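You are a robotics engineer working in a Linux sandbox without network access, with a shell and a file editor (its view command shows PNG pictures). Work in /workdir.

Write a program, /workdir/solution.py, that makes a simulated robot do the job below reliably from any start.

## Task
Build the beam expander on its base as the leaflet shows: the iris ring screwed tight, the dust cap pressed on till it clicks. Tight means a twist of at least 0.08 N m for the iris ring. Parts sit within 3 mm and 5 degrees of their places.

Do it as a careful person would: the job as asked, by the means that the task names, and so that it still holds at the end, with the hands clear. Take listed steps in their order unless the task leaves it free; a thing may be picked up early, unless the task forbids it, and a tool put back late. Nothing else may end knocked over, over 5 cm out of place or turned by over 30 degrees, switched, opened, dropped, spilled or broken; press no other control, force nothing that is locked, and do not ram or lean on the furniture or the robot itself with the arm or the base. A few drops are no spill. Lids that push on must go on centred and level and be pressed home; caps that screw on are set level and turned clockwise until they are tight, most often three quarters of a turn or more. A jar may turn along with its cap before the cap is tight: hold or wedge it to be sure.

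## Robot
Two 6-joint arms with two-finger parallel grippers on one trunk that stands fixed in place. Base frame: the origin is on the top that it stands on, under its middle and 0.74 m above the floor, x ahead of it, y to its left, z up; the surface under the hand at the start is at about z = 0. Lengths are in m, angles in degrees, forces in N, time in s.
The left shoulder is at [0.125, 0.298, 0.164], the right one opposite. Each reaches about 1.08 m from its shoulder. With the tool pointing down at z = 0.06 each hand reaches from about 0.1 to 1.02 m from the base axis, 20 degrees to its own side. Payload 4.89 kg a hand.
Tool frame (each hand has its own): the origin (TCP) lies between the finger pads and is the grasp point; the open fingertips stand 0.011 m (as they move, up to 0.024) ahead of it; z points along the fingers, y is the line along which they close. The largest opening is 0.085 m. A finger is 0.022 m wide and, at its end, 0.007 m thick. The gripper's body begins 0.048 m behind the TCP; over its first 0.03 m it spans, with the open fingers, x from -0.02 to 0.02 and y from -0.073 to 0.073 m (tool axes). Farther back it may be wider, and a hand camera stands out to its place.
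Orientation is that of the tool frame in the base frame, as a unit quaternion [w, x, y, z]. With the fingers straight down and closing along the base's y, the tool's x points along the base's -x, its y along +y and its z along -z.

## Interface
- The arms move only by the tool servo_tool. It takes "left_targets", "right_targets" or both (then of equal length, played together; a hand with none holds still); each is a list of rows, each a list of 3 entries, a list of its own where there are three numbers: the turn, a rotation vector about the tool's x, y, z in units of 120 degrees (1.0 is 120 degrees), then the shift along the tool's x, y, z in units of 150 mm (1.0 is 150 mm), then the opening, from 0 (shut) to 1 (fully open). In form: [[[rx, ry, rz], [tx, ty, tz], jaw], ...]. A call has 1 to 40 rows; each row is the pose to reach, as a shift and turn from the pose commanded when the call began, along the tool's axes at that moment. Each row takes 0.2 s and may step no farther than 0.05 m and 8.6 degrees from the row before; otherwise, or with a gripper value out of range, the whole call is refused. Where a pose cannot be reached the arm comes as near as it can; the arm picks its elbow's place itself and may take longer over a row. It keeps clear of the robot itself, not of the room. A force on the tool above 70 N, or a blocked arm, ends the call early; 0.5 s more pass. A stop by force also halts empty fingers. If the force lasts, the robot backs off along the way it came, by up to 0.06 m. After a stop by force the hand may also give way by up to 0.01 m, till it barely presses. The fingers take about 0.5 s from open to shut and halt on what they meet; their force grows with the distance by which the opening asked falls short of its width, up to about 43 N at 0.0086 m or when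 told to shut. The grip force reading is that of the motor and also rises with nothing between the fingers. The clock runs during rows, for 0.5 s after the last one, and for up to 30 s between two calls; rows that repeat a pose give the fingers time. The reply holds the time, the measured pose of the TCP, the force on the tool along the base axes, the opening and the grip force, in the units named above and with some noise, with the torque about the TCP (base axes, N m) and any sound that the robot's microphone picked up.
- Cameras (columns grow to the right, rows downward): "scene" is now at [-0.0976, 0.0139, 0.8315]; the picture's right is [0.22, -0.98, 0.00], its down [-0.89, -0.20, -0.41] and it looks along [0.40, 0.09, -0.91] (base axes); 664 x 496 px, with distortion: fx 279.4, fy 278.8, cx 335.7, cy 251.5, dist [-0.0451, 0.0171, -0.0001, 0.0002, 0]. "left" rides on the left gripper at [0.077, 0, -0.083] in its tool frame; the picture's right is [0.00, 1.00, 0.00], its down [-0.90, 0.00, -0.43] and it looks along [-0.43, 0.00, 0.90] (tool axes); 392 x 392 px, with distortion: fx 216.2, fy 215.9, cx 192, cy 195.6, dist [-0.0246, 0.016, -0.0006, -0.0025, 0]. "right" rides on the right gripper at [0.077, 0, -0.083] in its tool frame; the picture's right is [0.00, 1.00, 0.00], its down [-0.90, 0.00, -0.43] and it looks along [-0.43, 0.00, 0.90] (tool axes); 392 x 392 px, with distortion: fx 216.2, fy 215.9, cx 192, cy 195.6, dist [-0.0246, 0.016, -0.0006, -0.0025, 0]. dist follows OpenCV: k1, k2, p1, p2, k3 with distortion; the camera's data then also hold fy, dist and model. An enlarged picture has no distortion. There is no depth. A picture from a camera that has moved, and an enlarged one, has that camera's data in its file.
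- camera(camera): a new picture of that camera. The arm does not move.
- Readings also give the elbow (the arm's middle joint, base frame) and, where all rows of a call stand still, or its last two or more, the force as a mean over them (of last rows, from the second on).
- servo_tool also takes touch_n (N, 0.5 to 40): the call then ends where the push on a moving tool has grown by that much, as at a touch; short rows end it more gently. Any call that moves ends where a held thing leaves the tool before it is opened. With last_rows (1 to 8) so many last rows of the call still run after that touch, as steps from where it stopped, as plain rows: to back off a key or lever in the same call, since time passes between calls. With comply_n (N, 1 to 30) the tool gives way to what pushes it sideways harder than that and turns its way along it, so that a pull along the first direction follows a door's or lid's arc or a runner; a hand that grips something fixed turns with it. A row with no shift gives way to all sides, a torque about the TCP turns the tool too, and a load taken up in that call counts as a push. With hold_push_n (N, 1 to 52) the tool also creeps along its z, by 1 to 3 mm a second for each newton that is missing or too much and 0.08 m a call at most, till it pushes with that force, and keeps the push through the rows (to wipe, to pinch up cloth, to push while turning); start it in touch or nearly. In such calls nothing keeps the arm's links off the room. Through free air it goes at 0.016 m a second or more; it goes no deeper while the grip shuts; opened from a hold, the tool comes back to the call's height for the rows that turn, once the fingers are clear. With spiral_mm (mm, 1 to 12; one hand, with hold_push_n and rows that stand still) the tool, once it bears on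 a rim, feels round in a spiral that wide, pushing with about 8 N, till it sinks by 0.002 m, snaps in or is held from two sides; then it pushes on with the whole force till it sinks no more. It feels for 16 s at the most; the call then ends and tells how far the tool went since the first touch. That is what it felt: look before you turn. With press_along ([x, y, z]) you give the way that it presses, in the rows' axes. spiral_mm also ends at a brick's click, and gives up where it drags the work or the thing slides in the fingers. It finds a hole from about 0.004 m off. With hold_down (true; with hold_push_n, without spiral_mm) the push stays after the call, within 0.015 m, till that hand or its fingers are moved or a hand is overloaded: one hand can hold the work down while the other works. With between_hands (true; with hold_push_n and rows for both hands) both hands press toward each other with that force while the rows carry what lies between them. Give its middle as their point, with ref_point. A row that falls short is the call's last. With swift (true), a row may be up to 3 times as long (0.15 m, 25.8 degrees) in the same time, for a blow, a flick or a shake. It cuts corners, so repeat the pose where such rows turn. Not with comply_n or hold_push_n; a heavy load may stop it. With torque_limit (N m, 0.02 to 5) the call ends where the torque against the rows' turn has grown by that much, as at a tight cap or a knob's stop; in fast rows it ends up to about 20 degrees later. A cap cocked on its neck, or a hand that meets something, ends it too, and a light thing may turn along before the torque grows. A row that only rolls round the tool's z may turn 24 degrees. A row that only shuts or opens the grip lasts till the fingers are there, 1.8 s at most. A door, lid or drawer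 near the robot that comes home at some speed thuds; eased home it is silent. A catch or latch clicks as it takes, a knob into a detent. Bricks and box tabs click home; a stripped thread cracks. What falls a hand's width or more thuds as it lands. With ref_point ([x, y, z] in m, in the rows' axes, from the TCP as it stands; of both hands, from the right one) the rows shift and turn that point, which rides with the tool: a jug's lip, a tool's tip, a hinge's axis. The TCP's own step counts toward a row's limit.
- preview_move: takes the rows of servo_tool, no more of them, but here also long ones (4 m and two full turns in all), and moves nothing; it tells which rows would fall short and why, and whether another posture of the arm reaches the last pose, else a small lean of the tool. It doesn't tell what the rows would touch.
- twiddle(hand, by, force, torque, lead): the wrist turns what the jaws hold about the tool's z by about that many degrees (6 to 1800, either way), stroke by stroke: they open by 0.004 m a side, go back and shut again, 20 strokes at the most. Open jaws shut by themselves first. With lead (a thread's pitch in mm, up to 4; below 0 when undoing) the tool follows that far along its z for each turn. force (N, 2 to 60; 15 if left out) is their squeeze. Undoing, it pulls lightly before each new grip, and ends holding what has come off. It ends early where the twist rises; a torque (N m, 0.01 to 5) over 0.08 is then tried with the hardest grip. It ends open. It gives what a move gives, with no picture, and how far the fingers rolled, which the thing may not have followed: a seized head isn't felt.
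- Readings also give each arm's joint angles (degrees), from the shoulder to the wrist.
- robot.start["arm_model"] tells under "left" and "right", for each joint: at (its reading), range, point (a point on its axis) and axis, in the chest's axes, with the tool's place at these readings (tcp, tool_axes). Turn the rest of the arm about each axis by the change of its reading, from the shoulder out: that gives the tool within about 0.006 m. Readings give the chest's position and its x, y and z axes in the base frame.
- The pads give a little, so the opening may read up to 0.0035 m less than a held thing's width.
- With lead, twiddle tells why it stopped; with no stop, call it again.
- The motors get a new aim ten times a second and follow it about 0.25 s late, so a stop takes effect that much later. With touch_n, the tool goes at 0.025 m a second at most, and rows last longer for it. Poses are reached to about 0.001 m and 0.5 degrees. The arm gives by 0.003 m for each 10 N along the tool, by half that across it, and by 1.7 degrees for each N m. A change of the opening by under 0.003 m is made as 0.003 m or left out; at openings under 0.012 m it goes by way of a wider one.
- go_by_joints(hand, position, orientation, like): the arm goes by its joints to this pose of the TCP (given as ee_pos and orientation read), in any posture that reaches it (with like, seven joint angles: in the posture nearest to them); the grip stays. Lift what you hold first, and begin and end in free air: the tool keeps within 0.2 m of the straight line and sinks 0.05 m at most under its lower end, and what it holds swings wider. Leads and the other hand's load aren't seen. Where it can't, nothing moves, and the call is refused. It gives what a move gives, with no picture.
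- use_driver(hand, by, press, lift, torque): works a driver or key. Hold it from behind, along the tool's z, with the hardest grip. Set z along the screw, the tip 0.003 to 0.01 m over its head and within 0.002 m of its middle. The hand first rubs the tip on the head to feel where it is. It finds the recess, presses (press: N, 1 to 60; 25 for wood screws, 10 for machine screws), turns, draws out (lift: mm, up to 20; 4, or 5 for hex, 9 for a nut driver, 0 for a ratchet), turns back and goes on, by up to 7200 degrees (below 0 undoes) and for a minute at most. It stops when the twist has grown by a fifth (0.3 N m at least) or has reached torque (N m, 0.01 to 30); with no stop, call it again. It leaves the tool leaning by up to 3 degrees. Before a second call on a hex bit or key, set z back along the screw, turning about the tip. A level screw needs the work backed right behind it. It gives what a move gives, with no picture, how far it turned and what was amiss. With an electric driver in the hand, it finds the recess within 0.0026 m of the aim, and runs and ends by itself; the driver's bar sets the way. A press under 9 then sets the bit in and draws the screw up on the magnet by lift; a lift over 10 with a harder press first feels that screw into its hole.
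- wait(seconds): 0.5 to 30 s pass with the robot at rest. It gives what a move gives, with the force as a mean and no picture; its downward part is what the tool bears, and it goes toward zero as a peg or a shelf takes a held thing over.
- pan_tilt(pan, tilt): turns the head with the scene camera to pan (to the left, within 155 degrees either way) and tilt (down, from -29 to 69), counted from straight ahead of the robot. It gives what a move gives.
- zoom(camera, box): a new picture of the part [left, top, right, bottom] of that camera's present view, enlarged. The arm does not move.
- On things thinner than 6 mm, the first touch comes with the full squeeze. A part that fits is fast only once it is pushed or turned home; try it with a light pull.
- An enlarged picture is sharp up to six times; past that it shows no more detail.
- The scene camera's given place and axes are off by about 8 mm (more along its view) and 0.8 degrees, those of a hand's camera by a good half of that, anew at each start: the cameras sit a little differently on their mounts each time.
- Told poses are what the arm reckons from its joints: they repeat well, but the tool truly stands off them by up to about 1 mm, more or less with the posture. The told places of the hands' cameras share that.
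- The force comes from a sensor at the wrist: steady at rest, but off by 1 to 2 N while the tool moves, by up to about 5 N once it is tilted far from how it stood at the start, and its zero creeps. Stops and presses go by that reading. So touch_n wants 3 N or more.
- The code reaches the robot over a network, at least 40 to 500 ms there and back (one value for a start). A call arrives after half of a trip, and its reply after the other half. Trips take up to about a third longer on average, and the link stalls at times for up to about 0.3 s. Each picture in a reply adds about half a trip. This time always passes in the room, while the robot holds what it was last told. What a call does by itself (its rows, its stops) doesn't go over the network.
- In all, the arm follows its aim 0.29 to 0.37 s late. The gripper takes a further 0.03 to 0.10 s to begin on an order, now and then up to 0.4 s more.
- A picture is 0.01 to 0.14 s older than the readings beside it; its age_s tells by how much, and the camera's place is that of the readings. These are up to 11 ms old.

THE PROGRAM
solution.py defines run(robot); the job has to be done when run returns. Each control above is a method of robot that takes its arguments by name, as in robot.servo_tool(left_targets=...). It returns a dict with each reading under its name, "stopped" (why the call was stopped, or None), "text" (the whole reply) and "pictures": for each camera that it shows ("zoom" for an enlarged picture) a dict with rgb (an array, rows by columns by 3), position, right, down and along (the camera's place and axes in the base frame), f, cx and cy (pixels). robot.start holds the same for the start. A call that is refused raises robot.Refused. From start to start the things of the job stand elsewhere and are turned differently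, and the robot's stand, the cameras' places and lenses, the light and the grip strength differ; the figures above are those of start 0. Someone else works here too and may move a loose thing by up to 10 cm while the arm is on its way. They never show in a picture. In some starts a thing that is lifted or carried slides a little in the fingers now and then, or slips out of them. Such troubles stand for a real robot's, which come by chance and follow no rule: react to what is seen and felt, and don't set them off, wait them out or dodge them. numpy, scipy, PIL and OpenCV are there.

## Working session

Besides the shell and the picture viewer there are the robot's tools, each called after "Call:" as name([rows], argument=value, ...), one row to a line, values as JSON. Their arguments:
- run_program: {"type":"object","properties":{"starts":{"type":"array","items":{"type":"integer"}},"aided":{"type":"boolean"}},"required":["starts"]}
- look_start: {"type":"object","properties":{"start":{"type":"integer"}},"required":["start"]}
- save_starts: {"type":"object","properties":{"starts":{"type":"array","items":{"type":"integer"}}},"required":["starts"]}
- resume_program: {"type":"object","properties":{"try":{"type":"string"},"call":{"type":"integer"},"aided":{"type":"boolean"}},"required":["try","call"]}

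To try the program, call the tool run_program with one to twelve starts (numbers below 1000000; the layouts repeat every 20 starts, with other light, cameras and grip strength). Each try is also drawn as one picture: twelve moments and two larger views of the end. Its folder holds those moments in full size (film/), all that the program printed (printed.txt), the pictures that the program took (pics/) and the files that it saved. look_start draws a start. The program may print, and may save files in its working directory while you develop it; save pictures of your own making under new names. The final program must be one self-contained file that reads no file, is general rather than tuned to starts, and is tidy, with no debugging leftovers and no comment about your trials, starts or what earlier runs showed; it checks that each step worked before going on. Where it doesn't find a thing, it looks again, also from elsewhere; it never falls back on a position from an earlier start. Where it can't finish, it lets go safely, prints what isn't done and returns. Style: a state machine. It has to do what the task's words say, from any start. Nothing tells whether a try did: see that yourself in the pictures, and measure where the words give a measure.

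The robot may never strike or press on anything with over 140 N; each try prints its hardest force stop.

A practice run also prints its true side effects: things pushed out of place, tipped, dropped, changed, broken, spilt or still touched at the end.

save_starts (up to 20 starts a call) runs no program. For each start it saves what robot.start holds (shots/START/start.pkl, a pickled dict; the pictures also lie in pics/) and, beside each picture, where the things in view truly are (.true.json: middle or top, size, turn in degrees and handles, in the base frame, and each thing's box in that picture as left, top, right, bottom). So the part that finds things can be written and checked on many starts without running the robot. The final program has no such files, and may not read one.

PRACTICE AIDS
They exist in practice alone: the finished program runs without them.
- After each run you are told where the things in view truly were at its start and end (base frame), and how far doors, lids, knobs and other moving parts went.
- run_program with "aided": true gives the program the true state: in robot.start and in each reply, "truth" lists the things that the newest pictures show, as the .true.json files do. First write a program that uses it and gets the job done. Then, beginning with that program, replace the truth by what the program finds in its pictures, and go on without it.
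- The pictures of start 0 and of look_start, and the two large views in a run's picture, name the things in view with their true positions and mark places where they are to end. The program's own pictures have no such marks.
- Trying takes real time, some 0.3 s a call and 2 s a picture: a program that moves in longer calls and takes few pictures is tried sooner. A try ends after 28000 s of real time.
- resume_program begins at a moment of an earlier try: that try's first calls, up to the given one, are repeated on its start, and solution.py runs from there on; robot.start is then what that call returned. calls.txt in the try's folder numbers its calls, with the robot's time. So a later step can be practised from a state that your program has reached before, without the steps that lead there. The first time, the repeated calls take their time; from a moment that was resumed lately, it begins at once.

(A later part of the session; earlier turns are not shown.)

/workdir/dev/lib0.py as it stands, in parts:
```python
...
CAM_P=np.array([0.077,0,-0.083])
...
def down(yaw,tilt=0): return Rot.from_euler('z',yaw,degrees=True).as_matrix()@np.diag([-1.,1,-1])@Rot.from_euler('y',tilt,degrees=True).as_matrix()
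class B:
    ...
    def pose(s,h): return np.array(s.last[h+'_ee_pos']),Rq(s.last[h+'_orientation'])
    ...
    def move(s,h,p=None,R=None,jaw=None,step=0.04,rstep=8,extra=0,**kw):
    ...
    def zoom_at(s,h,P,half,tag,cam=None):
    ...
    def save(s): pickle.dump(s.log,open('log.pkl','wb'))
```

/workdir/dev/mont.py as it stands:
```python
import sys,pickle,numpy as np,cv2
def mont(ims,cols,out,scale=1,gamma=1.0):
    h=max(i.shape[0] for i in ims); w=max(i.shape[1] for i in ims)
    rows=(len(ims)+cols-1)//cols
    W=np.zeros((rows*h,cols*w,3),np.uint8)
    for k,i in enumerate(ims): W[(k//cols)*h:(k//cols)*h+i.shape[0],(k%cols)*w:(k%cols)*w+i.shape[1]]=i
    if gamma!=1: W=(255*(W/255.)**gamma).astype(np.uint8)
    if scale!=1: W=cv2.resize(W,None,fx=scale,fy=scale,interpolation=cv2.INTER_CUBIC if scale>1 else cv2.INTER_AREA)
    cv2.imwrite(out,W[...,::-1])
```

View /workdir/pics/a.png

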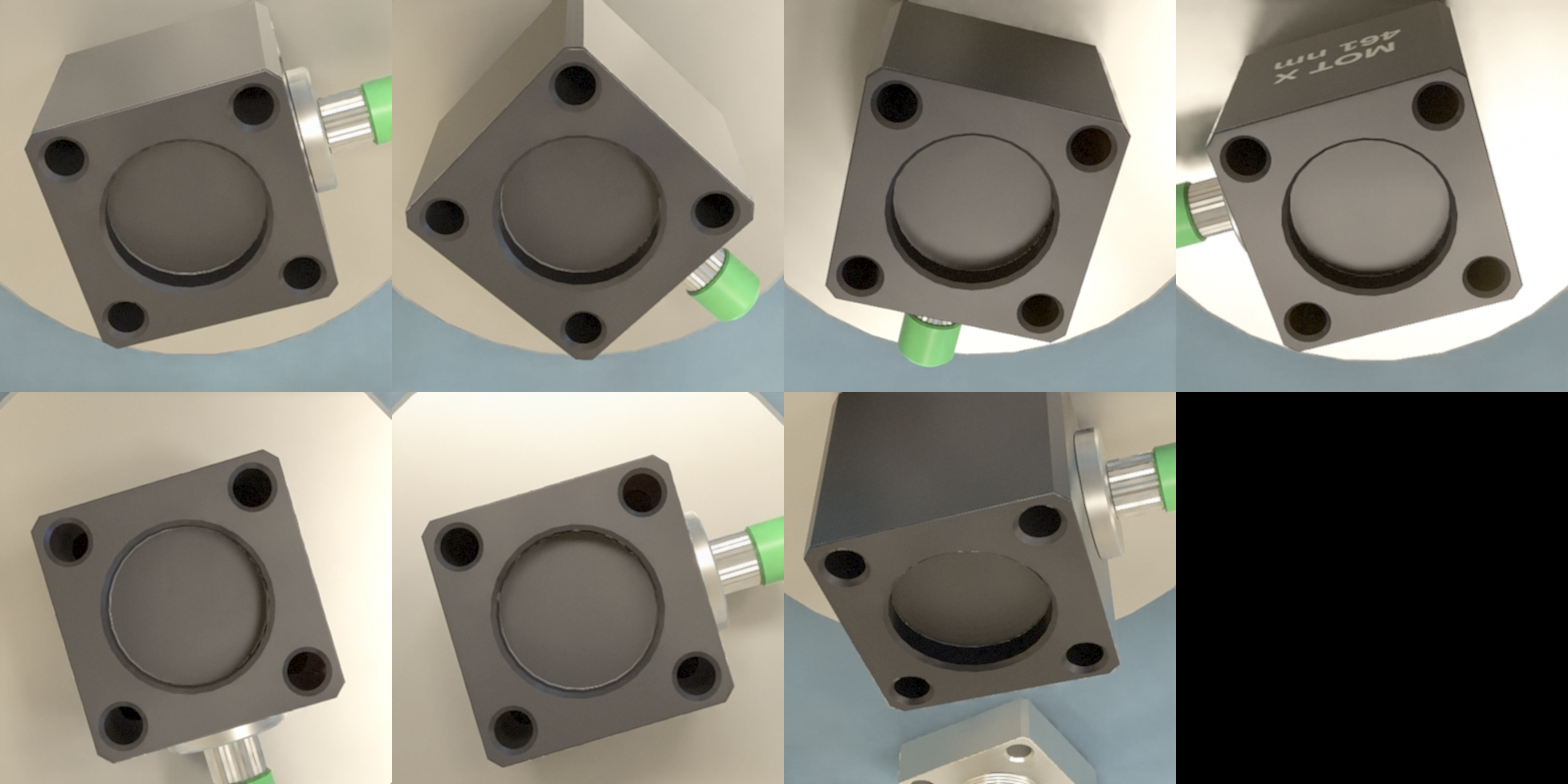

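View /workdir/pics/b.png

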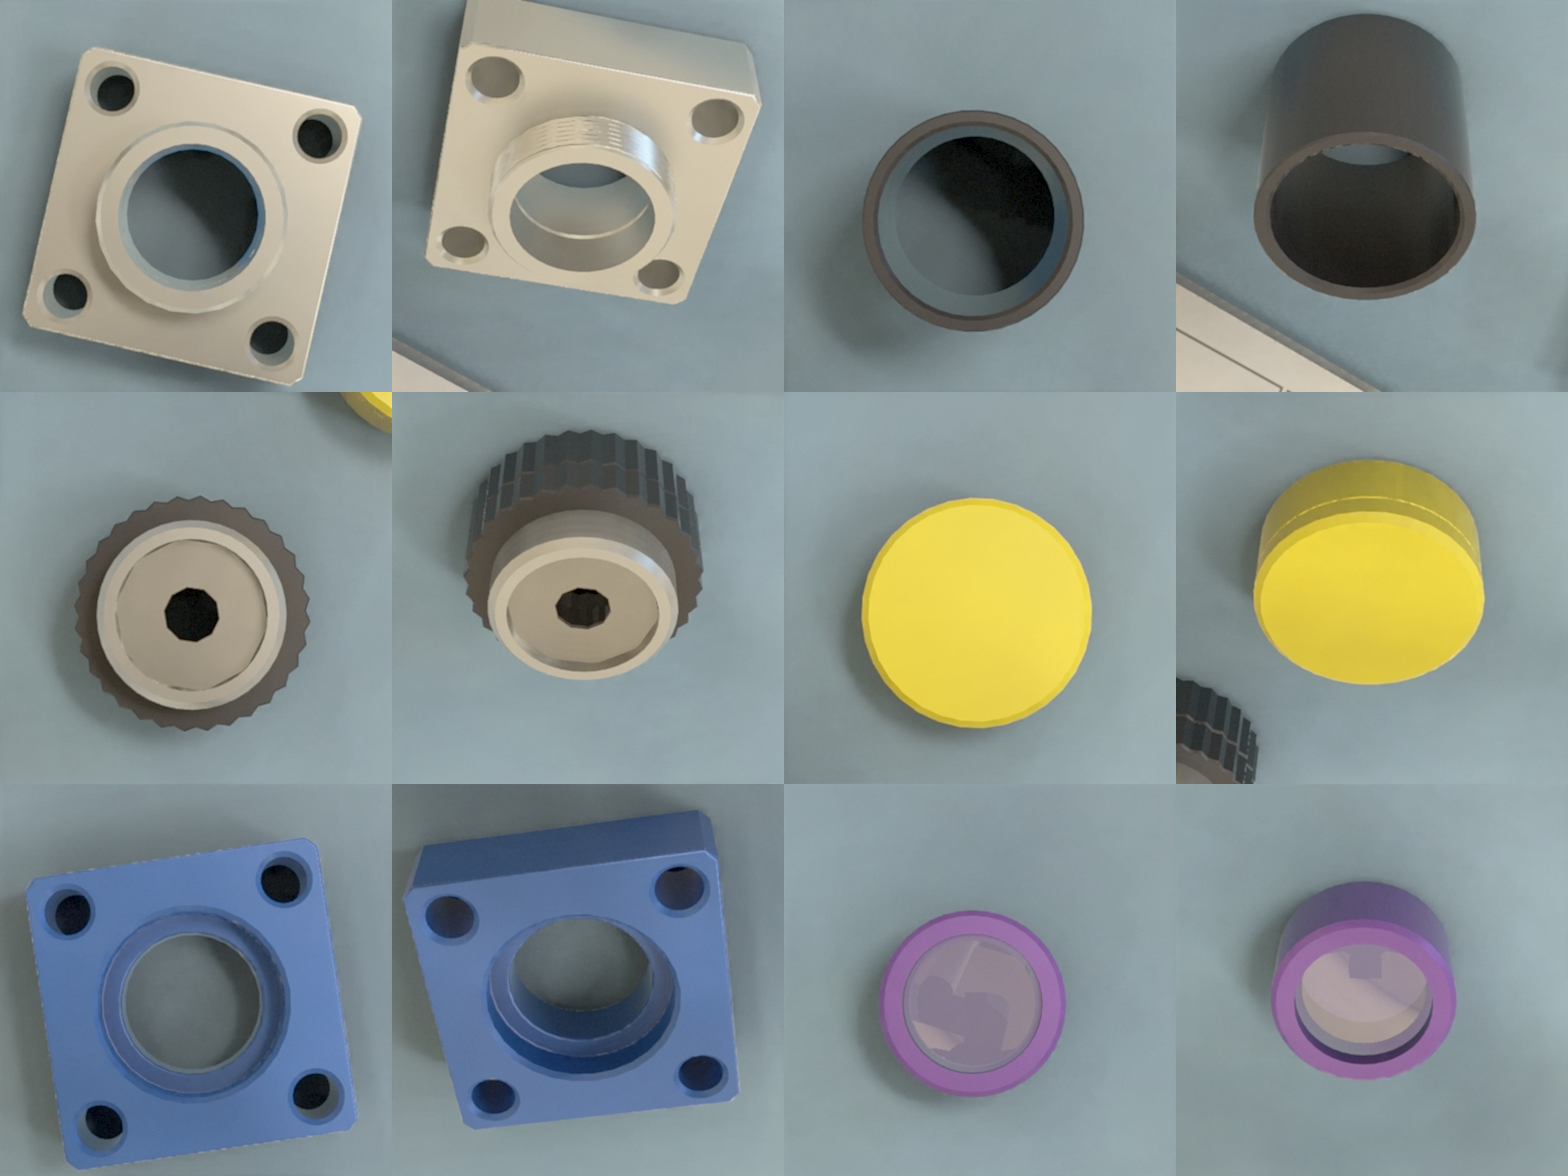

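```bash
cd /workdir/dev && cat > e2.py <<'EOF'
def run(robot):
    b=B(robot); T={o['name']:o for o in robot.start['truth']}
    H=np.array([0.33,-0.12,0.30])
    b.move('left',[0.35,0.35,0.36],down(-90,-30))
    def side(P,dist,tilt,half,tag):
        R=down(-90,tilt)
        p=P-R@(CAM_P+dist*np.array([-0.4314,0,0.9022]))
        b.move('left',p,R,extra=3)
        b.zoom_at('left',P,half,tag); b.log[-1]['other']=b.pose('right'); b.log[-1]['ow']=b.last['right_width']
    b.move('right',H,down(0),jaw=0.3,extra=3)
    side(H+[0,0,.03],0.30,-64.5,0.075,'g0')
    b.zoom_at('left',H+[0,0,.07],0.14,'g0wide')
    b.move('right',H,down(90),extra=3)
    side(H+[0,0,.03],0.30,-64.5,0.075,'g90')
    b.zoom_at('left',H+[0,0,.07],0.14,'g90wide')
    b.move('right',H,down(90),jaw=1,extra=5)
    side(H+[0,0,.03],0.30,-64.5,0.085,'g90open')
    b.move('right',H,down(90),jaw=0,extra=5)
    side(H+[0,0,.03],0.30,-64.5,0.075,'g90shut')
    for n,h in (('iris ring',.021),('dust cap',.013),('blue cage plate',.013),('silver end plate',.02),('purple lens cell',.014),('short lens tube',.015)):
        P=np.array(T[n]['centre']); yaw=(T[n]['yaw']+45)%90-45 if 'plate' in n else 0
        w=T[n]['size'][0]
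        b.move('right',[P[0],P[1],0.25],down(yaw),jaw=(w+.015)/.085)
        b.move('right',[P[0],P[1],0.06],down(yaw))
        b.move('right',[P[0],P[1],0.028],down(yaw),extra=2)
        b.move('right',jaw=(w-0.003)/.085,extra=2)
        b.move('right',[P[0],P[1],0.25],down(yaw),extra=3)
        p,R=b.pose('right'); b.zoom_at('right',p+[0,0,-.018],0.03,n+' held')
        b.move('right',H,down(0),extra=3)
        side(H+[0,0,-.02],0.19,-64.5,0.03,n+' side')
        side(H+[0,0,-.024],0.19,-95,0.03,n+' under')
        b.move('right',[P[0],P[1],0.25],down(yaw))
        b.move('right',[P[0],P[1],0.05],down(yaw))
        b.move('right',[P[0],P[1],0.028],down(yaw),extra=2)
        b.move('right',jaw=(w+0.015)/.085,extra=2)
        b.move('right',[P[0],P[1],0.25],down(yaw))
        b.move('left',[0.35,0.2,0.36],down(-90,-64))
    b.save()
EOF
cat lib0.py e2.py > ../solution.py
```

```text
(no output)
```

Call:
run_program(starts=[3], aided=true)

```text
start 3: the program ran to its end; ended at 166 s after 117 calls; force stops 4, the hardest at 124 N; side effects: exp rod stand tipped; picture: runs/004_start3/film.png
truly, at the start (base frame, m): fibre port base middle [0.277, -0.005, 0.027], turned 106.0 degrees; cage rod middle [0.373, 0.2, 0.067], turned -102.0 degrees; cage rod middle [0.365, 0.167, 0.067], turned -102.0 degrees; cage rod middle [0.358, 0.133, 0.067], turned -102.0 degrees; cage rod middle [0.351, 0.1, 0.067], turned -102.0 degrees; green lens cell middle [0.169, 0.078, 0.007], turned 119.0 degrees; short lens tube middle [0.248, 0.233, 0.008], turned -56.0 degrees; red cage plate middle [0.204, 0.139, 0.006], turned -7.0 degrees; gold waveplate cell middle [0.161, -0.072, 0.007], turned -58.0 degrees; long lens tube middle [0.402, -0.082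, 0.015], turned -102.0 degrees; blue cage plate middle [0.27, -0.318, 0.006], turned -37.0 degrees; purple lens cell middle [0.189, -0.242, 0.007], turned -55.0 degrees; short lens tube middle [0.139, -0.122, 0.008], turned 84.0 degrees; silver end plate middle [0.393, 0.001, 0.01], turned -148.0 degrees; iris ring middle [0.347, -0.162, 0.011], turned 109.0 degrees; dust cap middle [0.292, -0.166, 0.007], turned -177.0 degrees
truly, at the end (base frame, m): fibre port base middle [0.277, -0.005, 0.027], turned 106.0 degrees; cage rod middle [0.434, 0.186, 0.053], turned -110.0 degrees; cage rod middle [0.429, 0.152, 0.05], turned -102.0 degrees; cage rod middle [0.422, 0.119, 0.05], turned -103.0 degrees; cage rod middle [0.414, 0.086, 0.05], turned -103.0 degrees; green lens cell middle [0.169, 0.078, 0.007], turned 119.0 degrees; short lens tube middle [0.248, 0.233, 0.008], turned -56.0 degrees; red cage plate middle [0.204, 0.139, 0.006], turned -7.0 degrees; gold waveplate cell middle [0.161, -0.072, 0.007], turned -58.0 degrees; long lens tube middle [0.402, -0.082, 0.015], turned -102.0 degrees; blue cage plate middle [0.27, -0.318, 0.006], turned -37.0 degrees; purple lens cell middle [0.189, -0.242, 0.007], turned -55.0 degrees; short lens tube middle [0.138, -0.122, 0.008], turned 84.0 degrees; silver end plate middle [0.393, 0.001, 0.01], turned -148.0 degrees; iris ring middle [0.347, -0.162, 0.011], turned 104.0 degrees; dust cap middle [0.291, -0.166, 0.007], turned -171.0 degrees
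-0.7 46.7] deg [-0.11  0.23  0.  ] F [0.3, 0.1, 0.4] M [-0.02, 0.05, 0.02] w 0.0217 0.0 None []
right t 136.3 err mm [ 0.2 -0.8 68.4] deg [0.   0.11 0.  ] F [0.2, 0.1, 0.4] M [-0.02, 0.02, 0.02] w 0.0217 0.1 None []
right t 137.8 err mm [0. 0. 0.] deg [0. 0. 0.] F [0.1, 0.2, 0.3] M [-0.04, 0.01, 0.02] w 0.0395 0.1 None []
right t 139.2 err mm [-0.3  0.1  0. ] deg [0.11 0.   0.  ] F [0.2, 0.2, 0.0] M [-0.01, 0.02, 0.0] w 0.0395 0.0 None []
left t 140.8 err mm [ -15.  -172.7  -71.3] deg [-23.19   0.07  -0.04] F [3.6, -1.6, 0.3] M [0.12, -0.02, -0.28] w 0.0851 0.0 None []
right t 142.3 err mm [-1.   0.6 -0.3] deg [-0.34 -0.11  0.  ] F [-0.2, 0.3, 0.3] M [-0.03, -0.04, 0.02] w 0.0448 0.1 None []
right t 143.9 err mm [1.2 0.2 0.3] deg [-0.23  0.    0.  ] F [0.0, 0.5, -0.3] M [-0.07, -0.01, 0.01] w 0.0448 0.1 None []
right t 145.2 err mm [-0.1 -0.4 -0.2] deg [0.46 0.   0.  ] F [0.0, 0.5, 0.4] M [-0.08, -0.02, 0.02] w 0.0448 0.0 None []
right t 146.9 err mm [0.  0.  0.1] deg [0. 0. 0.] F [0.1, 0.6, 0.3] M [-0.08, -0.01, 0.03] w 0.0304 17.6 None []
right t 149.3 err mm [-0.7  0.5 -0.2] deg [ 0.   -0.11  0.  ] F [0.2, 0.8, -0.4] M [-0.11, 0.02, 0.02] w 0.0304 18.0 None []
21 short lens tube held 3.71 times; it has an f, cx an (392, 392, 3)
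right t 151.7 err mm [ 0.4  0.9 -0.4] deg [ 0.   -0.11  0.  ] F [0.4, 0.6, -0.4] M [-0.09, 0.04, 0.02] w 0.0304 17.9 None []
left t 153.6 err mm [ 0.1  -0.24 -0.48] deg [ 0.15  0.16 -0.2 ] F [2.3, -1.5, 0.6] M [0.21, 0.12, -0.1] w 0.0851 0.1 None []
22 short lens tube side 5.75 times; it has an f, cx an (392, 392, 3)
left t 155.9 err mm [-0.1   0.45  0.45] deg [-0.04 -0.22  0.12] F [3.8, -2.0, 0.6] M [0.12, -0.09, -0.25] w 0.0851 0.0 None []
23 short lens tube under 5.67 times; it has an f, cx an (392, 392, 3)
right t 157.8 err mm [-0.8 -1.7  0.8] deg [0. 0. 0.] F [-0.1, 0.0, -0.2] M [0.01, -0.03, 0.01] w 0.0304 18.0 None []
right t 159.7 err mm [ 0.3  0.4 -0.2] deg [0.11 0.11 0.  ] F [0.3, 0.5, -0.1] M [-0.05, 0.03, 0.02] w 0.0304 18.2 None []
right t 160.9 err mm [-0.7 -0.2 -0.1] deg [0.   0.11 0.  ] F [0.3, 0.5, 0.3] M [-0.08, 0.02, 0.02] w 0.0304 16.9 None []
right t 162.4 err mm [0. 0. 0.] deg [0. 0. 0.] F [0.4, 0.7, 0.2] M [-0.1, 0.04, 0.01] w 0.0456 0.1 None []
right t 164.3 err mm [ 0.1  0.4 -0.1] deg [0.23 0.   0.  ] F [0.2, 0.2, -0.3] M [-0.03, 0.03, 0.01] w 0.0456 0.0 None []
left t 165.6 err mm [ -14.6 -172.7  -72.2] deg [-2.354e+01 -1.800e-01  2.000e-02] F [3.0, -2.3, 0.7] M [0.18, -0.03, -0.15] w 0.0851 0.1 None []
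```

```bash
cd /workdir/dev; grep -n -v "None \[\]" ../runs/004_start3/printed.txt | cut -c1-220 | head -40; python3 -c "
from mont import *
L=pickle.load(open('../runs/004_start3/log.pkl','rb'))
mont([l['pic']['rgb'] for l in L[:6]],3,'../pics/a.png',gamma=0.6,scale=1.3)
mont([l['pic']['rgb'] for l in L[6:]],6,'../pics/b.png',gamma=0.6,scale=0.7)
"
```

```text
4:0 g0 3.58 times; it has an f, cx an (392, 392, 3)
5:1 g0wide 1.92 times; it has an f, cx an (392, 392, 3)
8:2 g90 3.61 times; it has an f, cx an (392, 392, 3)
9:3 g90wide 1.93 times; it has an f, cx an (392, 392, 3)
12:4 g90open 3.18 times; it has an f, cx an (392, 392, 3)
15:5 g90shut 3.61 times; it has an f, cx an (392, 392, 3)
21:6 iris ring held 3.71 times; it has an f, cx an (392, 392, 3)
24:7 iris ring side 5.76 times; it has an f, cx an (392, 392, 3)
26:8 iris ring under 5.75 times; it has an f, cx an (392, 392, 3)
38:9 dust cap held 3.71 times; it has an f, cx an (392, 392, 3)
41:10 dust cap side 5.75 times; it has an f, cx an (392, 392, 3)
43:11 dust cap under 5.75 times; it has an f, cx an (392, 392, 3)
55:12 blue cage plate held 3.71 times; it has an f, cx an (392, 392, 3)
58:13 blue cage plate side 5.75 times; it has an f, cx an (392, 392, 3)
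60:14 blue cage plate under 5.75 times; it has an f, cx an (392, 392, 3)
68:right t 98.2 err mm [  0.2   0.  129.1] deg [ 4.27 -1.16  1.13] F [0.1, 0.5, 0.3] M [-0.1, 0.01, 0.02] w 0.0564 0.0 stopped in row 4 (right hand): the force on the tool passed its limit at 70 N (the readings are from 
69:right t 99.4 err mm [  4.4   3.1 135.6] deg [ 6.58 -1.33  0.8 ] F [0.5, 0.3, -0.4] M [-0.07, 0.07, 0.01] w 0.0564 0.1 stopped in row 4 (left hand): the force on the tool passed its limit at 87 N (the readings are from
72:15 silver end plate held 3.74 times; it has an f, cx an (392, 392, 3)
75:16 silver end plate side 5.75 times; it has an f, cx an (392, 392, 3)
77:17 silver end plate under 5.75 times; it has an f, cx an (392, 392, 3)
79:right t 111.6 err mm [ -7.5  -6.9 197.3] deg [1.27 1.8  1.61] F [-1.9, -3.7, 3.6] M [0.02, 0.06, 0.12] w 0.0395 1.0 stopped in row 2 (left hand): the force on the tool passed its limit at 96 N (the readings are from a
80:right t 112.8 err mm [ -0.2  -7.3 193.1] deg [3.79 2.16 0.55] F [0.1, -1.9, 1.9] M [0.0, 0.11, 0.07] w 0.0388 0.1 stopped in row 3 (right hand): the force on the tool passed its limit at 124 N (the readings are from a
89:18 purple lens cell held 3.71 times; it has an f, cx an (392, 392, 3)
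92:19 purple lens cell side 5.67 times; it has an f, cx an (392, 392, 3)
94:20 purple lens cell under 5.75 times; it has an f, cx an (392, 392, 3)
106:21 short lens tube held 3.71 times; it has an f, cx an (392, 392, 3)
109:22 short lens tube side 5.75 times; it has an f, cx an (392, 392, 3)
111:23 short lens tube under 5.67 times; it has an f, cx an (392, 392, 3)
```

View /workdir/pics/a.png

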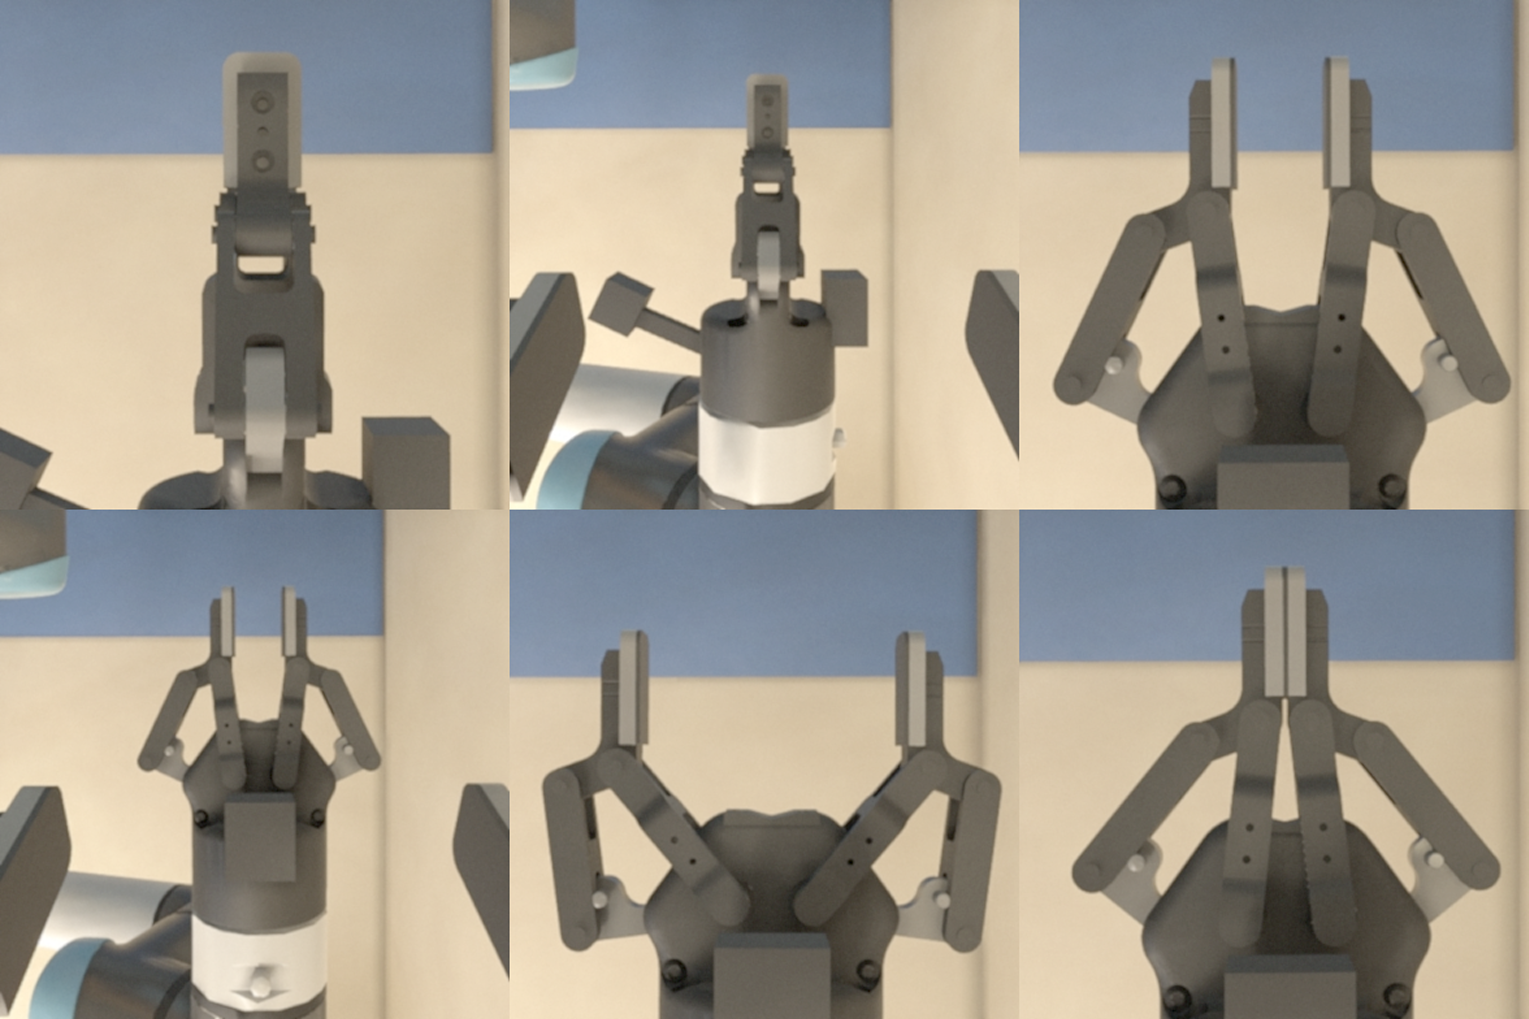

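View /workdir/pics/b.png

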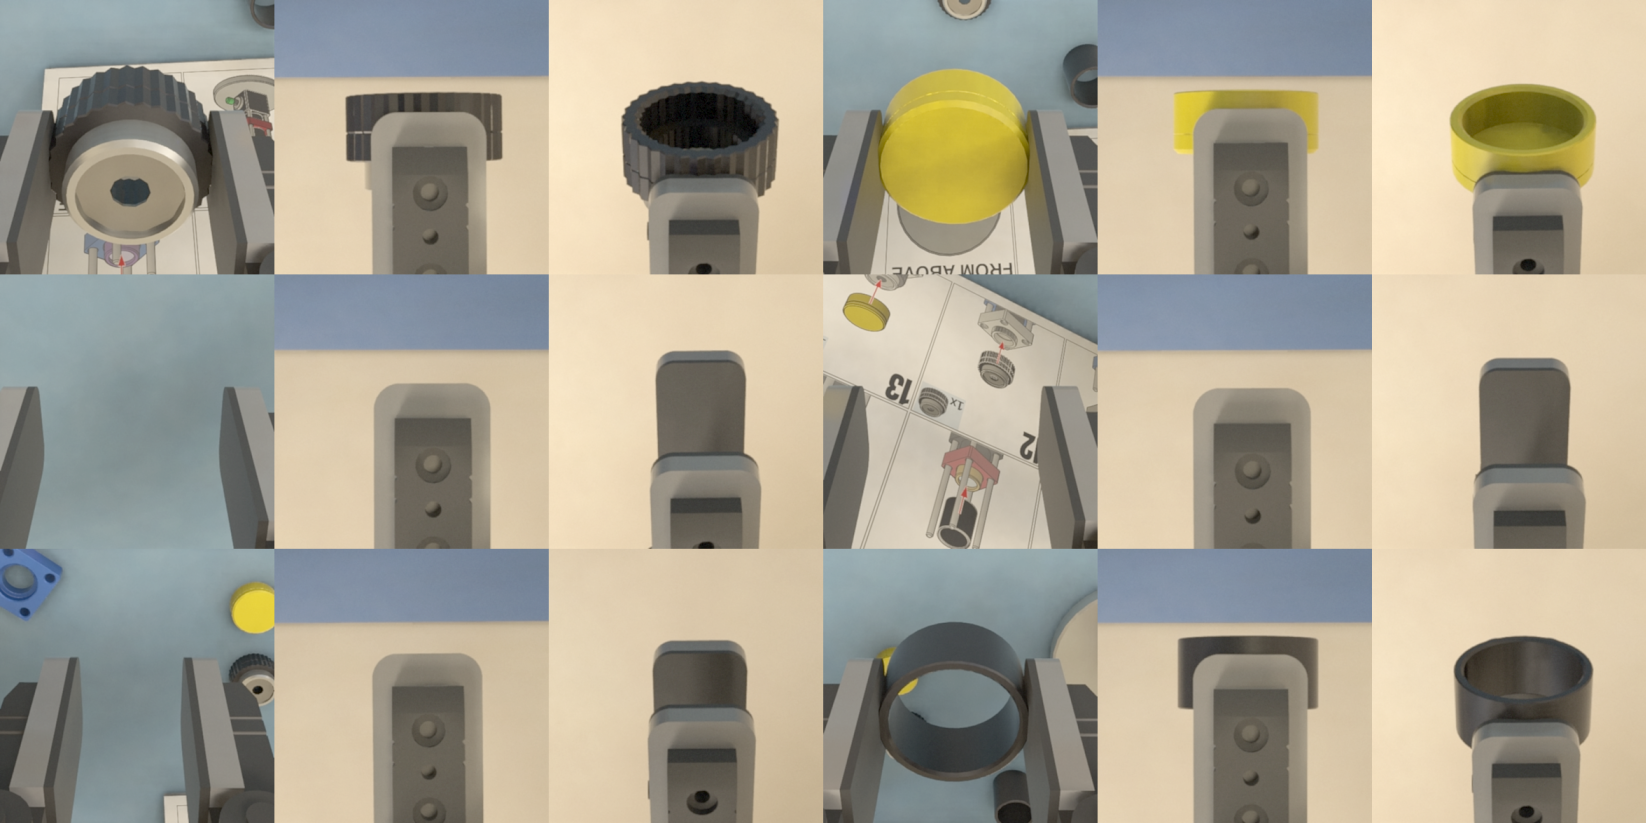

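```bash
cd /workdir/dev; sed -n '49,54p;66,71p;83,86p' ../runs/004_start3/printed.txt | cut -c1-420
```

```text
left t 70.2 err mm [ -14.9 -173.2  -71.7] deg [-23.19  -0.16  -0.1 ] F [3.2, -2.0, 0.0] M [0.08, -0.03, -0.18] w 0.0851 0.2 None []
right t 71.8 err mm [-0.2  0.2 -0.2] deg [0.25 0.04 0.17] F [0.3, 0.4, -0.1] M [-0.06, 0.04, 0.0] w 0.0564 0.0 None []
right t 73.5 err mm [ 0.4 -1.1  0.7] deg [ 0.11  0.33 -0.3 ] F [0.3, 0.5, 0.1] M [-0.07, 0.05, 0.02] w 0.0564 0.0 None []
right t 74.6 err mm [ 0.2  0.2 18.2] deg [ 0.07  0.22 -0.3 ] F [0.1, 0.2, 0.1] M [-0.03, 0.01, 0.02] w 0.0564 0.2 None []
right t 76.1 err mm [-0.1  0.   0.1] deg [-0.04 -0.47 -0.  ] F [0.2, 0.2, 0.1] M [-0.04, 0.03, 0.02] w 0.0384 0.0 None []
right t 78.6 err mm [-0.2  0.6 -0.3] deg [-0.07  0.14  0.17] F [0.4, 0.3, -0.1] M [-0.04, 0.05, 0.0] w 0.0384 0.0 None []
left t 94.5 err mm [ -15.  -172.6  -71.9] deg [-23.25  -0.09  -0.14] F [3.7, -2.0, -0.2] M [0.05, -0.01, -0.25] w 0.0851 0.0 None []
right t 96.9 err mm [-3.3 -6.9 -0.8] deg [ 0.96 -0.44  0.99] F [-14.5, -32.3, 2.7] M [1.15, -0.5, 0.85] w 0.0532 0.0 None []
right t 98.2 err mm [  0.2   0.  129.1] deg [ 4.27 -1.16  1.13] F [0.1, 0.5, 0.3] M [-0.1, 0.01, 0.02] w 0.0564 0.0 stopped in row 4 (right hand): the force on the tool passed its limit at 70 N (the readings are from after the stop) (hand on the other arm); the commanded pose is now the measured one []
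right t 99.4 err mm [  4.4   3.1 135.6] deg [ 6.58 -1.33  0.8 ] F [0.5, 0.3, -0.4] M [-0.07, 0.07, 0.01] w 0.0564 0.1 stopped in row 4 (left hand): the force on the tool passed its limit at 87 N (the readings are from after the stop) (hand on the other arm); the commanded pose is now the measured one []
right t 100.9 err mm [ 0.6 -0.5  1.2] deg [-0.69 -0.08 -0.01] F [0.2, 0.9, 0.3] M [-0.13, 0.03, 0.01] w 0.0384 0.1 None []
right t 102.8 err mm [-1.2 -1.6 -1.5] deg [-0.55 -0.16 -0.2 ] F [1.0, -5.9, -4.5] M [-0.09, 0.06, 0.04] w 0.0369 0.0 None []
left t 117.0 err mm [   4.1 -162.1  -88.9] deg [-23.89   7.28   4.41] F [4.3, -1.5, -0.1] M [0.06, -0.02, -0.33] w 0.0851 0.0 None []
right t 119.3 err mm [ 0.4  0.6 -0.8] deg [ 0.11 -0.23 -0.11] F [0.8, 0.7, 0.2] M [-0.1, 0.11, 0.01] w 0.0395 0.0 None []
right t 121.0 err mm [-0.1 -0.5 35.8] deg [-0.11 -0.11  0.  ] F [0.5, 0.2, 0.4] M [-0.03, 0.06, 0.01] w 0.0395 0.0 None []
right t 121.9 err mm [-0.1 -0.5 67.6] deg [-0.11 -0.11  0.  ] F [0.4, 0.1, 0.4] M [-0.01, 0.05, 0.01] w 0.0395 0.1 None []
```

View /workdir/runs/004_start3/film.png

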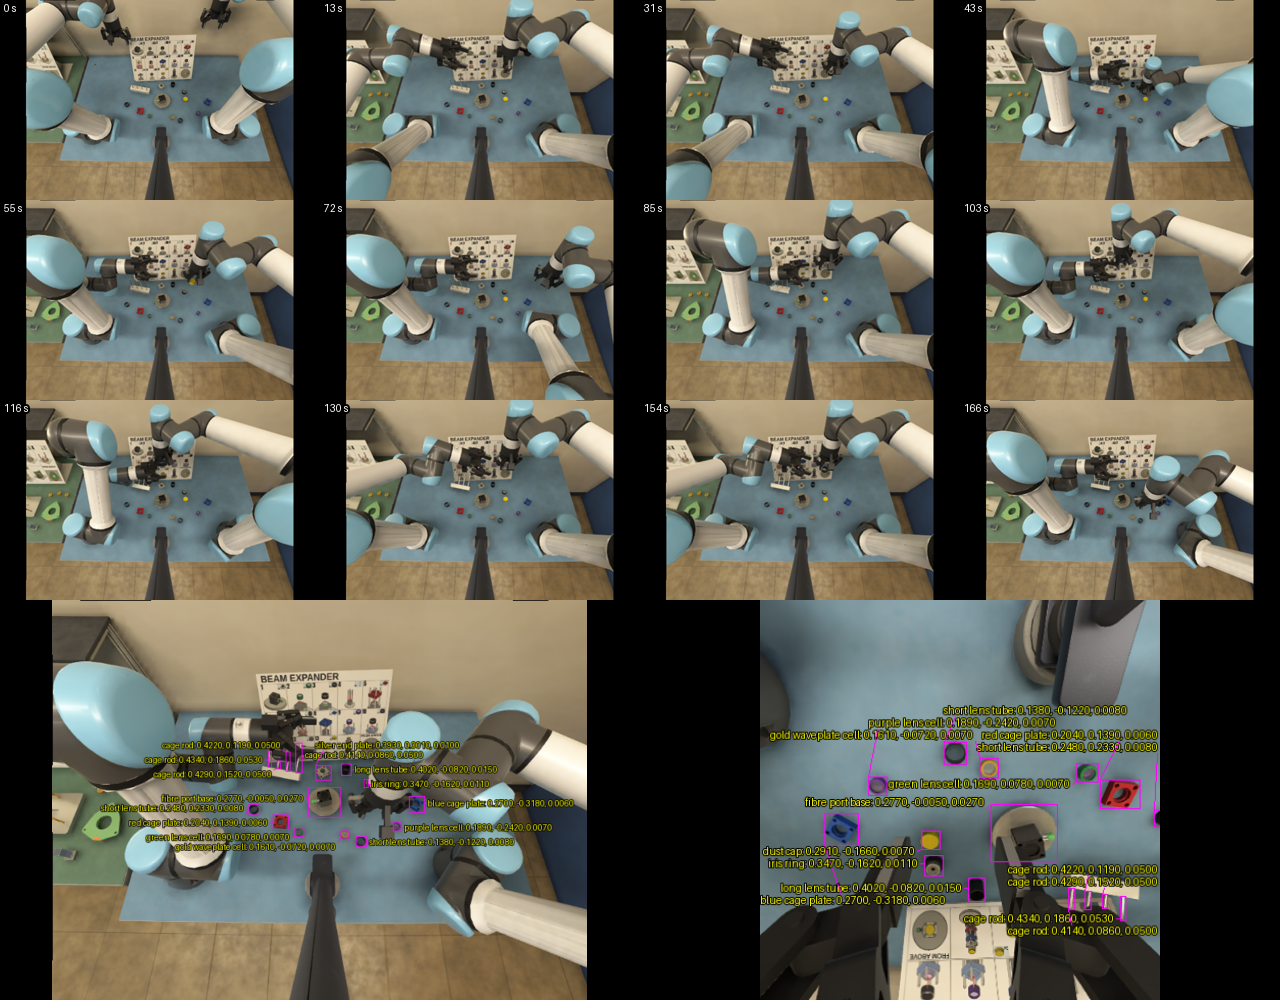

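```bash
cd /workdir/dev && cat > e3.py <<'EOF'
def run(robot):
    b=B(robot)
    def prev(h,p,R):
        p0,R0=b.pose(h)
        t=R0.T@(np.array(p)-p0); rv=Rot.from_matrix(R0.T@R).as_rotvec(degrees=True)
        r=robot.preview_move(**{h+'_targets':[[list(rv/120),list(t/.15),1]]})
        print(h,p,{k:v for k,v in r.items()})
    b.move('right',[0.45,-0.35,0.4],down(0)); b.move('left',[0.45,0.35,0.4],down(0))
    for r_ in (0.24,0.26,0.28,0.30):
        prev('right',[0.06+r_*.8,-0.42+r_*.6,0.026],down(40))
    prev('right',[0.073,-0.07,0.026],down(0))
    prev('right',[0.073,-0.07,0.026],down(90))
    prev('right',[0.06,0.102,0.026],down(90))
    prev('left',[0.178,-0.356,0.026],down(-90))
    for pan,tilt in ((80,30),(-80,30),(150,30),(0,5),(50,0),(-50,0)):
        robot.pan_tilt(pan=pan,tilt=tilt); r=robot.camera(camera='scene'); b.log.append(r['pictures']['scene'])
    print(r)
    b.save()
EOF
cat lib0.py e3.py > ../solution.py
python3 - <<'EOF'
import json, numpy as np
for s in range(20):
    th={}
    for c in ('scene','left','right'):
        for o in json.load(open(f'/workdir/shots/{s}/pics/000_{c}.true.json'))['things']:
            th[(o['name'],tuple(o['centre']))]=o
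    out=[]
    for o in th.values():
        P=np.array(o['centre'][:2])
        for B in ((.06,.42),(.06,-.42)):
            d=np.linalg.norm(P-B)
            if d<0.28: out.append(f"{o['name'][:6]} {P} {d:.3f}")
    print(s,'; '.join(out))
EOF
```

```text
0 green  [ 0.247 -0.228] 0.268; long l [0.264 0.273] 0.251; iris r [ 0.126 -0.159] 0.269
1 red ca [0.244 0.218] 0.273; gold w [ 0.145 -0.245] 0.195; long l [ 0.241 -0.396] 0.183; silver [0.17  0.236] 0.214
2 blue c [ 0.289 -0.403] 0.230; iris r [ 0.264 -0.278] 0.249
3 short  [0.248 0.233] 0.265; blue c [ 0.27  -0.318] 0.233; purple [ 0.189 -0.242] 0.220
4 green  [ 0.178 -0.356] 0.134; short  [0.104 0.187] 0.237; gold w [ 0.138 -0.209] 0.225
5 green  [ 0.265 -0.3  ] 0.238; short  [0.158 0.236] 0.208; red ca [0.312 0.353] 0.261
6 cage r [0.272 0.25 ] 0.272; short  [0.095 0.219] 0.204; gold w [ 0.279 -0.372] 0.224
7 red ca [0.111 0.146] 0.279; silver [0.253 0.35 ] 0.205; iris r [ 0.179 -0.269] 0.192
8 short  [0.173 0.237] 0.215
9 red ca [0.14  0.225] 0.211; silver [0.211 0.313] 0.185; iris r [ 0.124 -0.184] 0.245
10 blue c [ 0.332 -0.434] 0.272; short  [ 0.135 -0.151] 0.279; silver [0.214 0.207] 0.263
11 red ca [0.262 0.332] 0.220; purple [ 0.089 -0.174] 0.248
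12 green  [ 0.296 -0.391] 0.238; red ca [0.19  0.247] 0.216
13 short  [0.169 0.176] 0.267; blue c [ 0.223 -0.274] 0.219; purple [ 0.314 -0.39 ] 0.256; short  [0.116 0.169] 0.257; silver [0.271 0.343] 0.225
14 iris r [ 0.153 -0.169] 0.268
15 long l [ 0.303 -0.474] 0.249
16 red ca [0.216 0.22 ] 0.254; gold w [ 0.098 -0.224] 0.200; long l [ 0.192 -0.191] 0.264; blue c [ 0.267 -0.363] 0.215
17 red ca [0.3   0.305] 0.266; purple [ 0.119 -0.179] 0.248; silver [0.228 0.362] 0.178
18 blue c [ 0.214 -0.268] 0.216; silver [0.174 0.205] 0.243
19 green  [ 0.26  -0.384] 0.203; short  [0.206 0.204] 0.261; dust c [ 0.332 -0.418] 0.272
```

Call:
run_program(starts=[3])

```text
start 3: the program ran to its end; ended at 20 s after 22 calls; force stops 0; side effects: none; picture: runs/005_start3/film.png
truly, at the start (base frame, m): fibre port base middle [0.277, -0.005, 0.027], turned 106.0 degrees; cage rod middle [0.373, 0.2, 0.067], turned -102.0 degrees; cage rod middle [0.365, 0.167, 0.067], turned -102.0 degrees; cage rod middle [0.358, 0.133, 0.067], turned -102.0 degrees; cage rod middle [0.351, 0.1, 0.067], turned -102.0 degrees; green lens cell middle [0.169, 0.078, 0.007], turned 119.0 degrees; short lens tube middle [0.248, 0.233, 0.008], turned -56.0 degrees; red cage plate middle [0.204, 0.139, 0.006], turned -7.0 degrees; gold waveplate cell middle [0.161, -0.072, 0.007], turned -58.0 degrees; long lens tube middle [0.402, -0.082, 0.015], turned -102.0 degrees; blue cage plate middle [0.27, -0.318, 0.006], turned -37.0 degrees; purple lens cell middle [0.189, -0.242, 0.007], turned -55.0 degrees; short lens tube middle [0.139, -0.122, 0.008], turned 84.0 degrees; silver end plate middle [0.393, 0.001, 0.01], turned -148.0 degrees; iris ring middle [0.347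, -0.162, 0.011], turned 109.0 degrees; dust cap middle [0.292, -0.166, 0.007], turned -177.0 degrees
truly, at the end (base frame, m): fibre port base middle [0.277, -0.005, 0.027], turned 106.0 degrees; cage rod middle [0.373, 0.2, 0.067], turned -102.0 degrees; cage rod middle [0.365, 0.167, 0.067], turned -102.0 degrees; cage rod middle [0.358, 0.133, 0.067], turned -102.0 degrees; cage rod middle [0.351, 0.1, 0.067], turned -102.0 degrees; long lens tube middle [0.402, -0.082, 0.015], turned -102.0 degrees; blue cage plate middle [0.27, -0.318, 0.006], turned -37.0 degrees; silver end plate middle [0.393, 0.001, 0.01], turned -148.0 degrees; iris ring middle [0.347, -0.162, 0.011], turned 109.0 degrees; dust cap middle [0.292, -0.166, 0.007], turned -177.0 degrees; rod stand middle [0.362, 0.15, 0.013], turned -102.0 degrees
'', 'pictures': {}}
right [0.28400000000000003, -0.252, 0.026] {'stopped': None, 'text': 'every row is in reach', 'every row is in reach': '', 'pictures': {}}
right [0.3, -0.24, 0.026] {'stopped': None, 'text': 'every row is in reach', 'every row is in reach': '', 'pictures': {}}
right [0.073, -0.07, 0.026] {'stopped': None, 'text': 'every row is in reach', 'every row is in reach': '', 'pictures': {}}
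right [0.073, -0.07, 0.026] {'stopped': None, 'text': 'every row is in reach', 'every row is in reach': '', 'pictures': {}}
right [0.06, 0.102, 0.026] {'stopped': None, 'text': 'every row is in reach', 'every row is in reach': '', 'pictures': {}}
left [0.178, -0.356, 0.026] {'stopped': None, 'text': 'left hand would fall short: row 1 (row 1: the arm would meet the other arm; short by 0.161 m and 17.0 degrees; no clear posture reaches the last pose from here)', 'left hand would fall short': 'row 1 (row 1: the arm would meet the other arm; short by 0.161 m and 17.0 degrees; no clear posture reaches the last pose from here)', 'pictures': {}}
{'stopped': None, 'text': 'taken', 'taken': '', 'pictures': {'scene': {'position': array([-0.0953, -0.0768,  0.9381]), 'right': array([-0.7649, -0.6441,  0.    ]), 'down': array([ 0.001 , -0.0012, -1.    ]), 'along': array([ 0.6441, -0.7649,  0.0015]), 'f': 325.0, 'cx': 335.7, 'cy': 251.5, 'fy': 324.3, 'dist': array([-0.0451,  0.0171, -0.0001,  0.0002,  0.    ]), 'model': 'radial', 'age_s': 0.046, 'rgb': array([[[200, 172, 134],
        [199, 173, 135],
        [200, 175, 136],
        ...,
        [184, 157, 119],
        [181, 155, 118],
        [182, 158, 120]],

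       [[203, 174, 137],
        [198, 173, 134],
        [199, 173, 135],
        ...,
        [181, 157, 118],
        [183, 158, 120],
        [185, 160, 122]],

       [[202, 174, 136],
        [199, 173, 133],
        [201, 173, 135],
        ...,
        [181, 157, 119],
        [184, 159, 120],
        [185, 159, 121]],

       ...,

       [[180, 157, 125],
        [182, 159, 126],
        [183, 160, 127],
        ...,
        [171, 146, 113],
        [170, 147, 112],
        [170, 146, 113]],

       [[184, 162, 130],
        [183, 162, 128],
        [183, 161, 128],
        ...,
        [169, 146, 112],
        [168, 145, 111],
        [168, 144, 113]],

       [[180, 158, 125],
        [177, 156, 122],
        [179, 155, 123],
        ...,
        [171, 148, 116],
        [168, 145, 111],
        [168, 144, 111]]], shape=(496, 664, 3), dtype=uint8)}}}
```

```bash
cd /workdir/dev; sed -n '3,4p' ../runs/005_start3/printed.txt | cut -c1-300; python3 -c "
from mont import *
L=pickle.load(open('../runs/005_start3/log.pkl','rb'))
mont([l['rgb'] for l in L],3,'../pics/a.png',scale=0.75)
"
```

```text
right [0.252, -0.276, 0.026] {'stopped': None, 'text': "right hand would fall short: row 1 (row 1: the arm would meet the robot's body; short by 0.01 m and 1.0 degrees; no clear posture reaches the last pose from here; it does with the tool turned by [-15.0, 1.0, 0.0] degrees about the base axes)", 
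right [0.268, -0.264, 0.026] {'stopped': None, 'text': 'every row is in reach', 'every row is in reach': '', 'pictures': {}}
```

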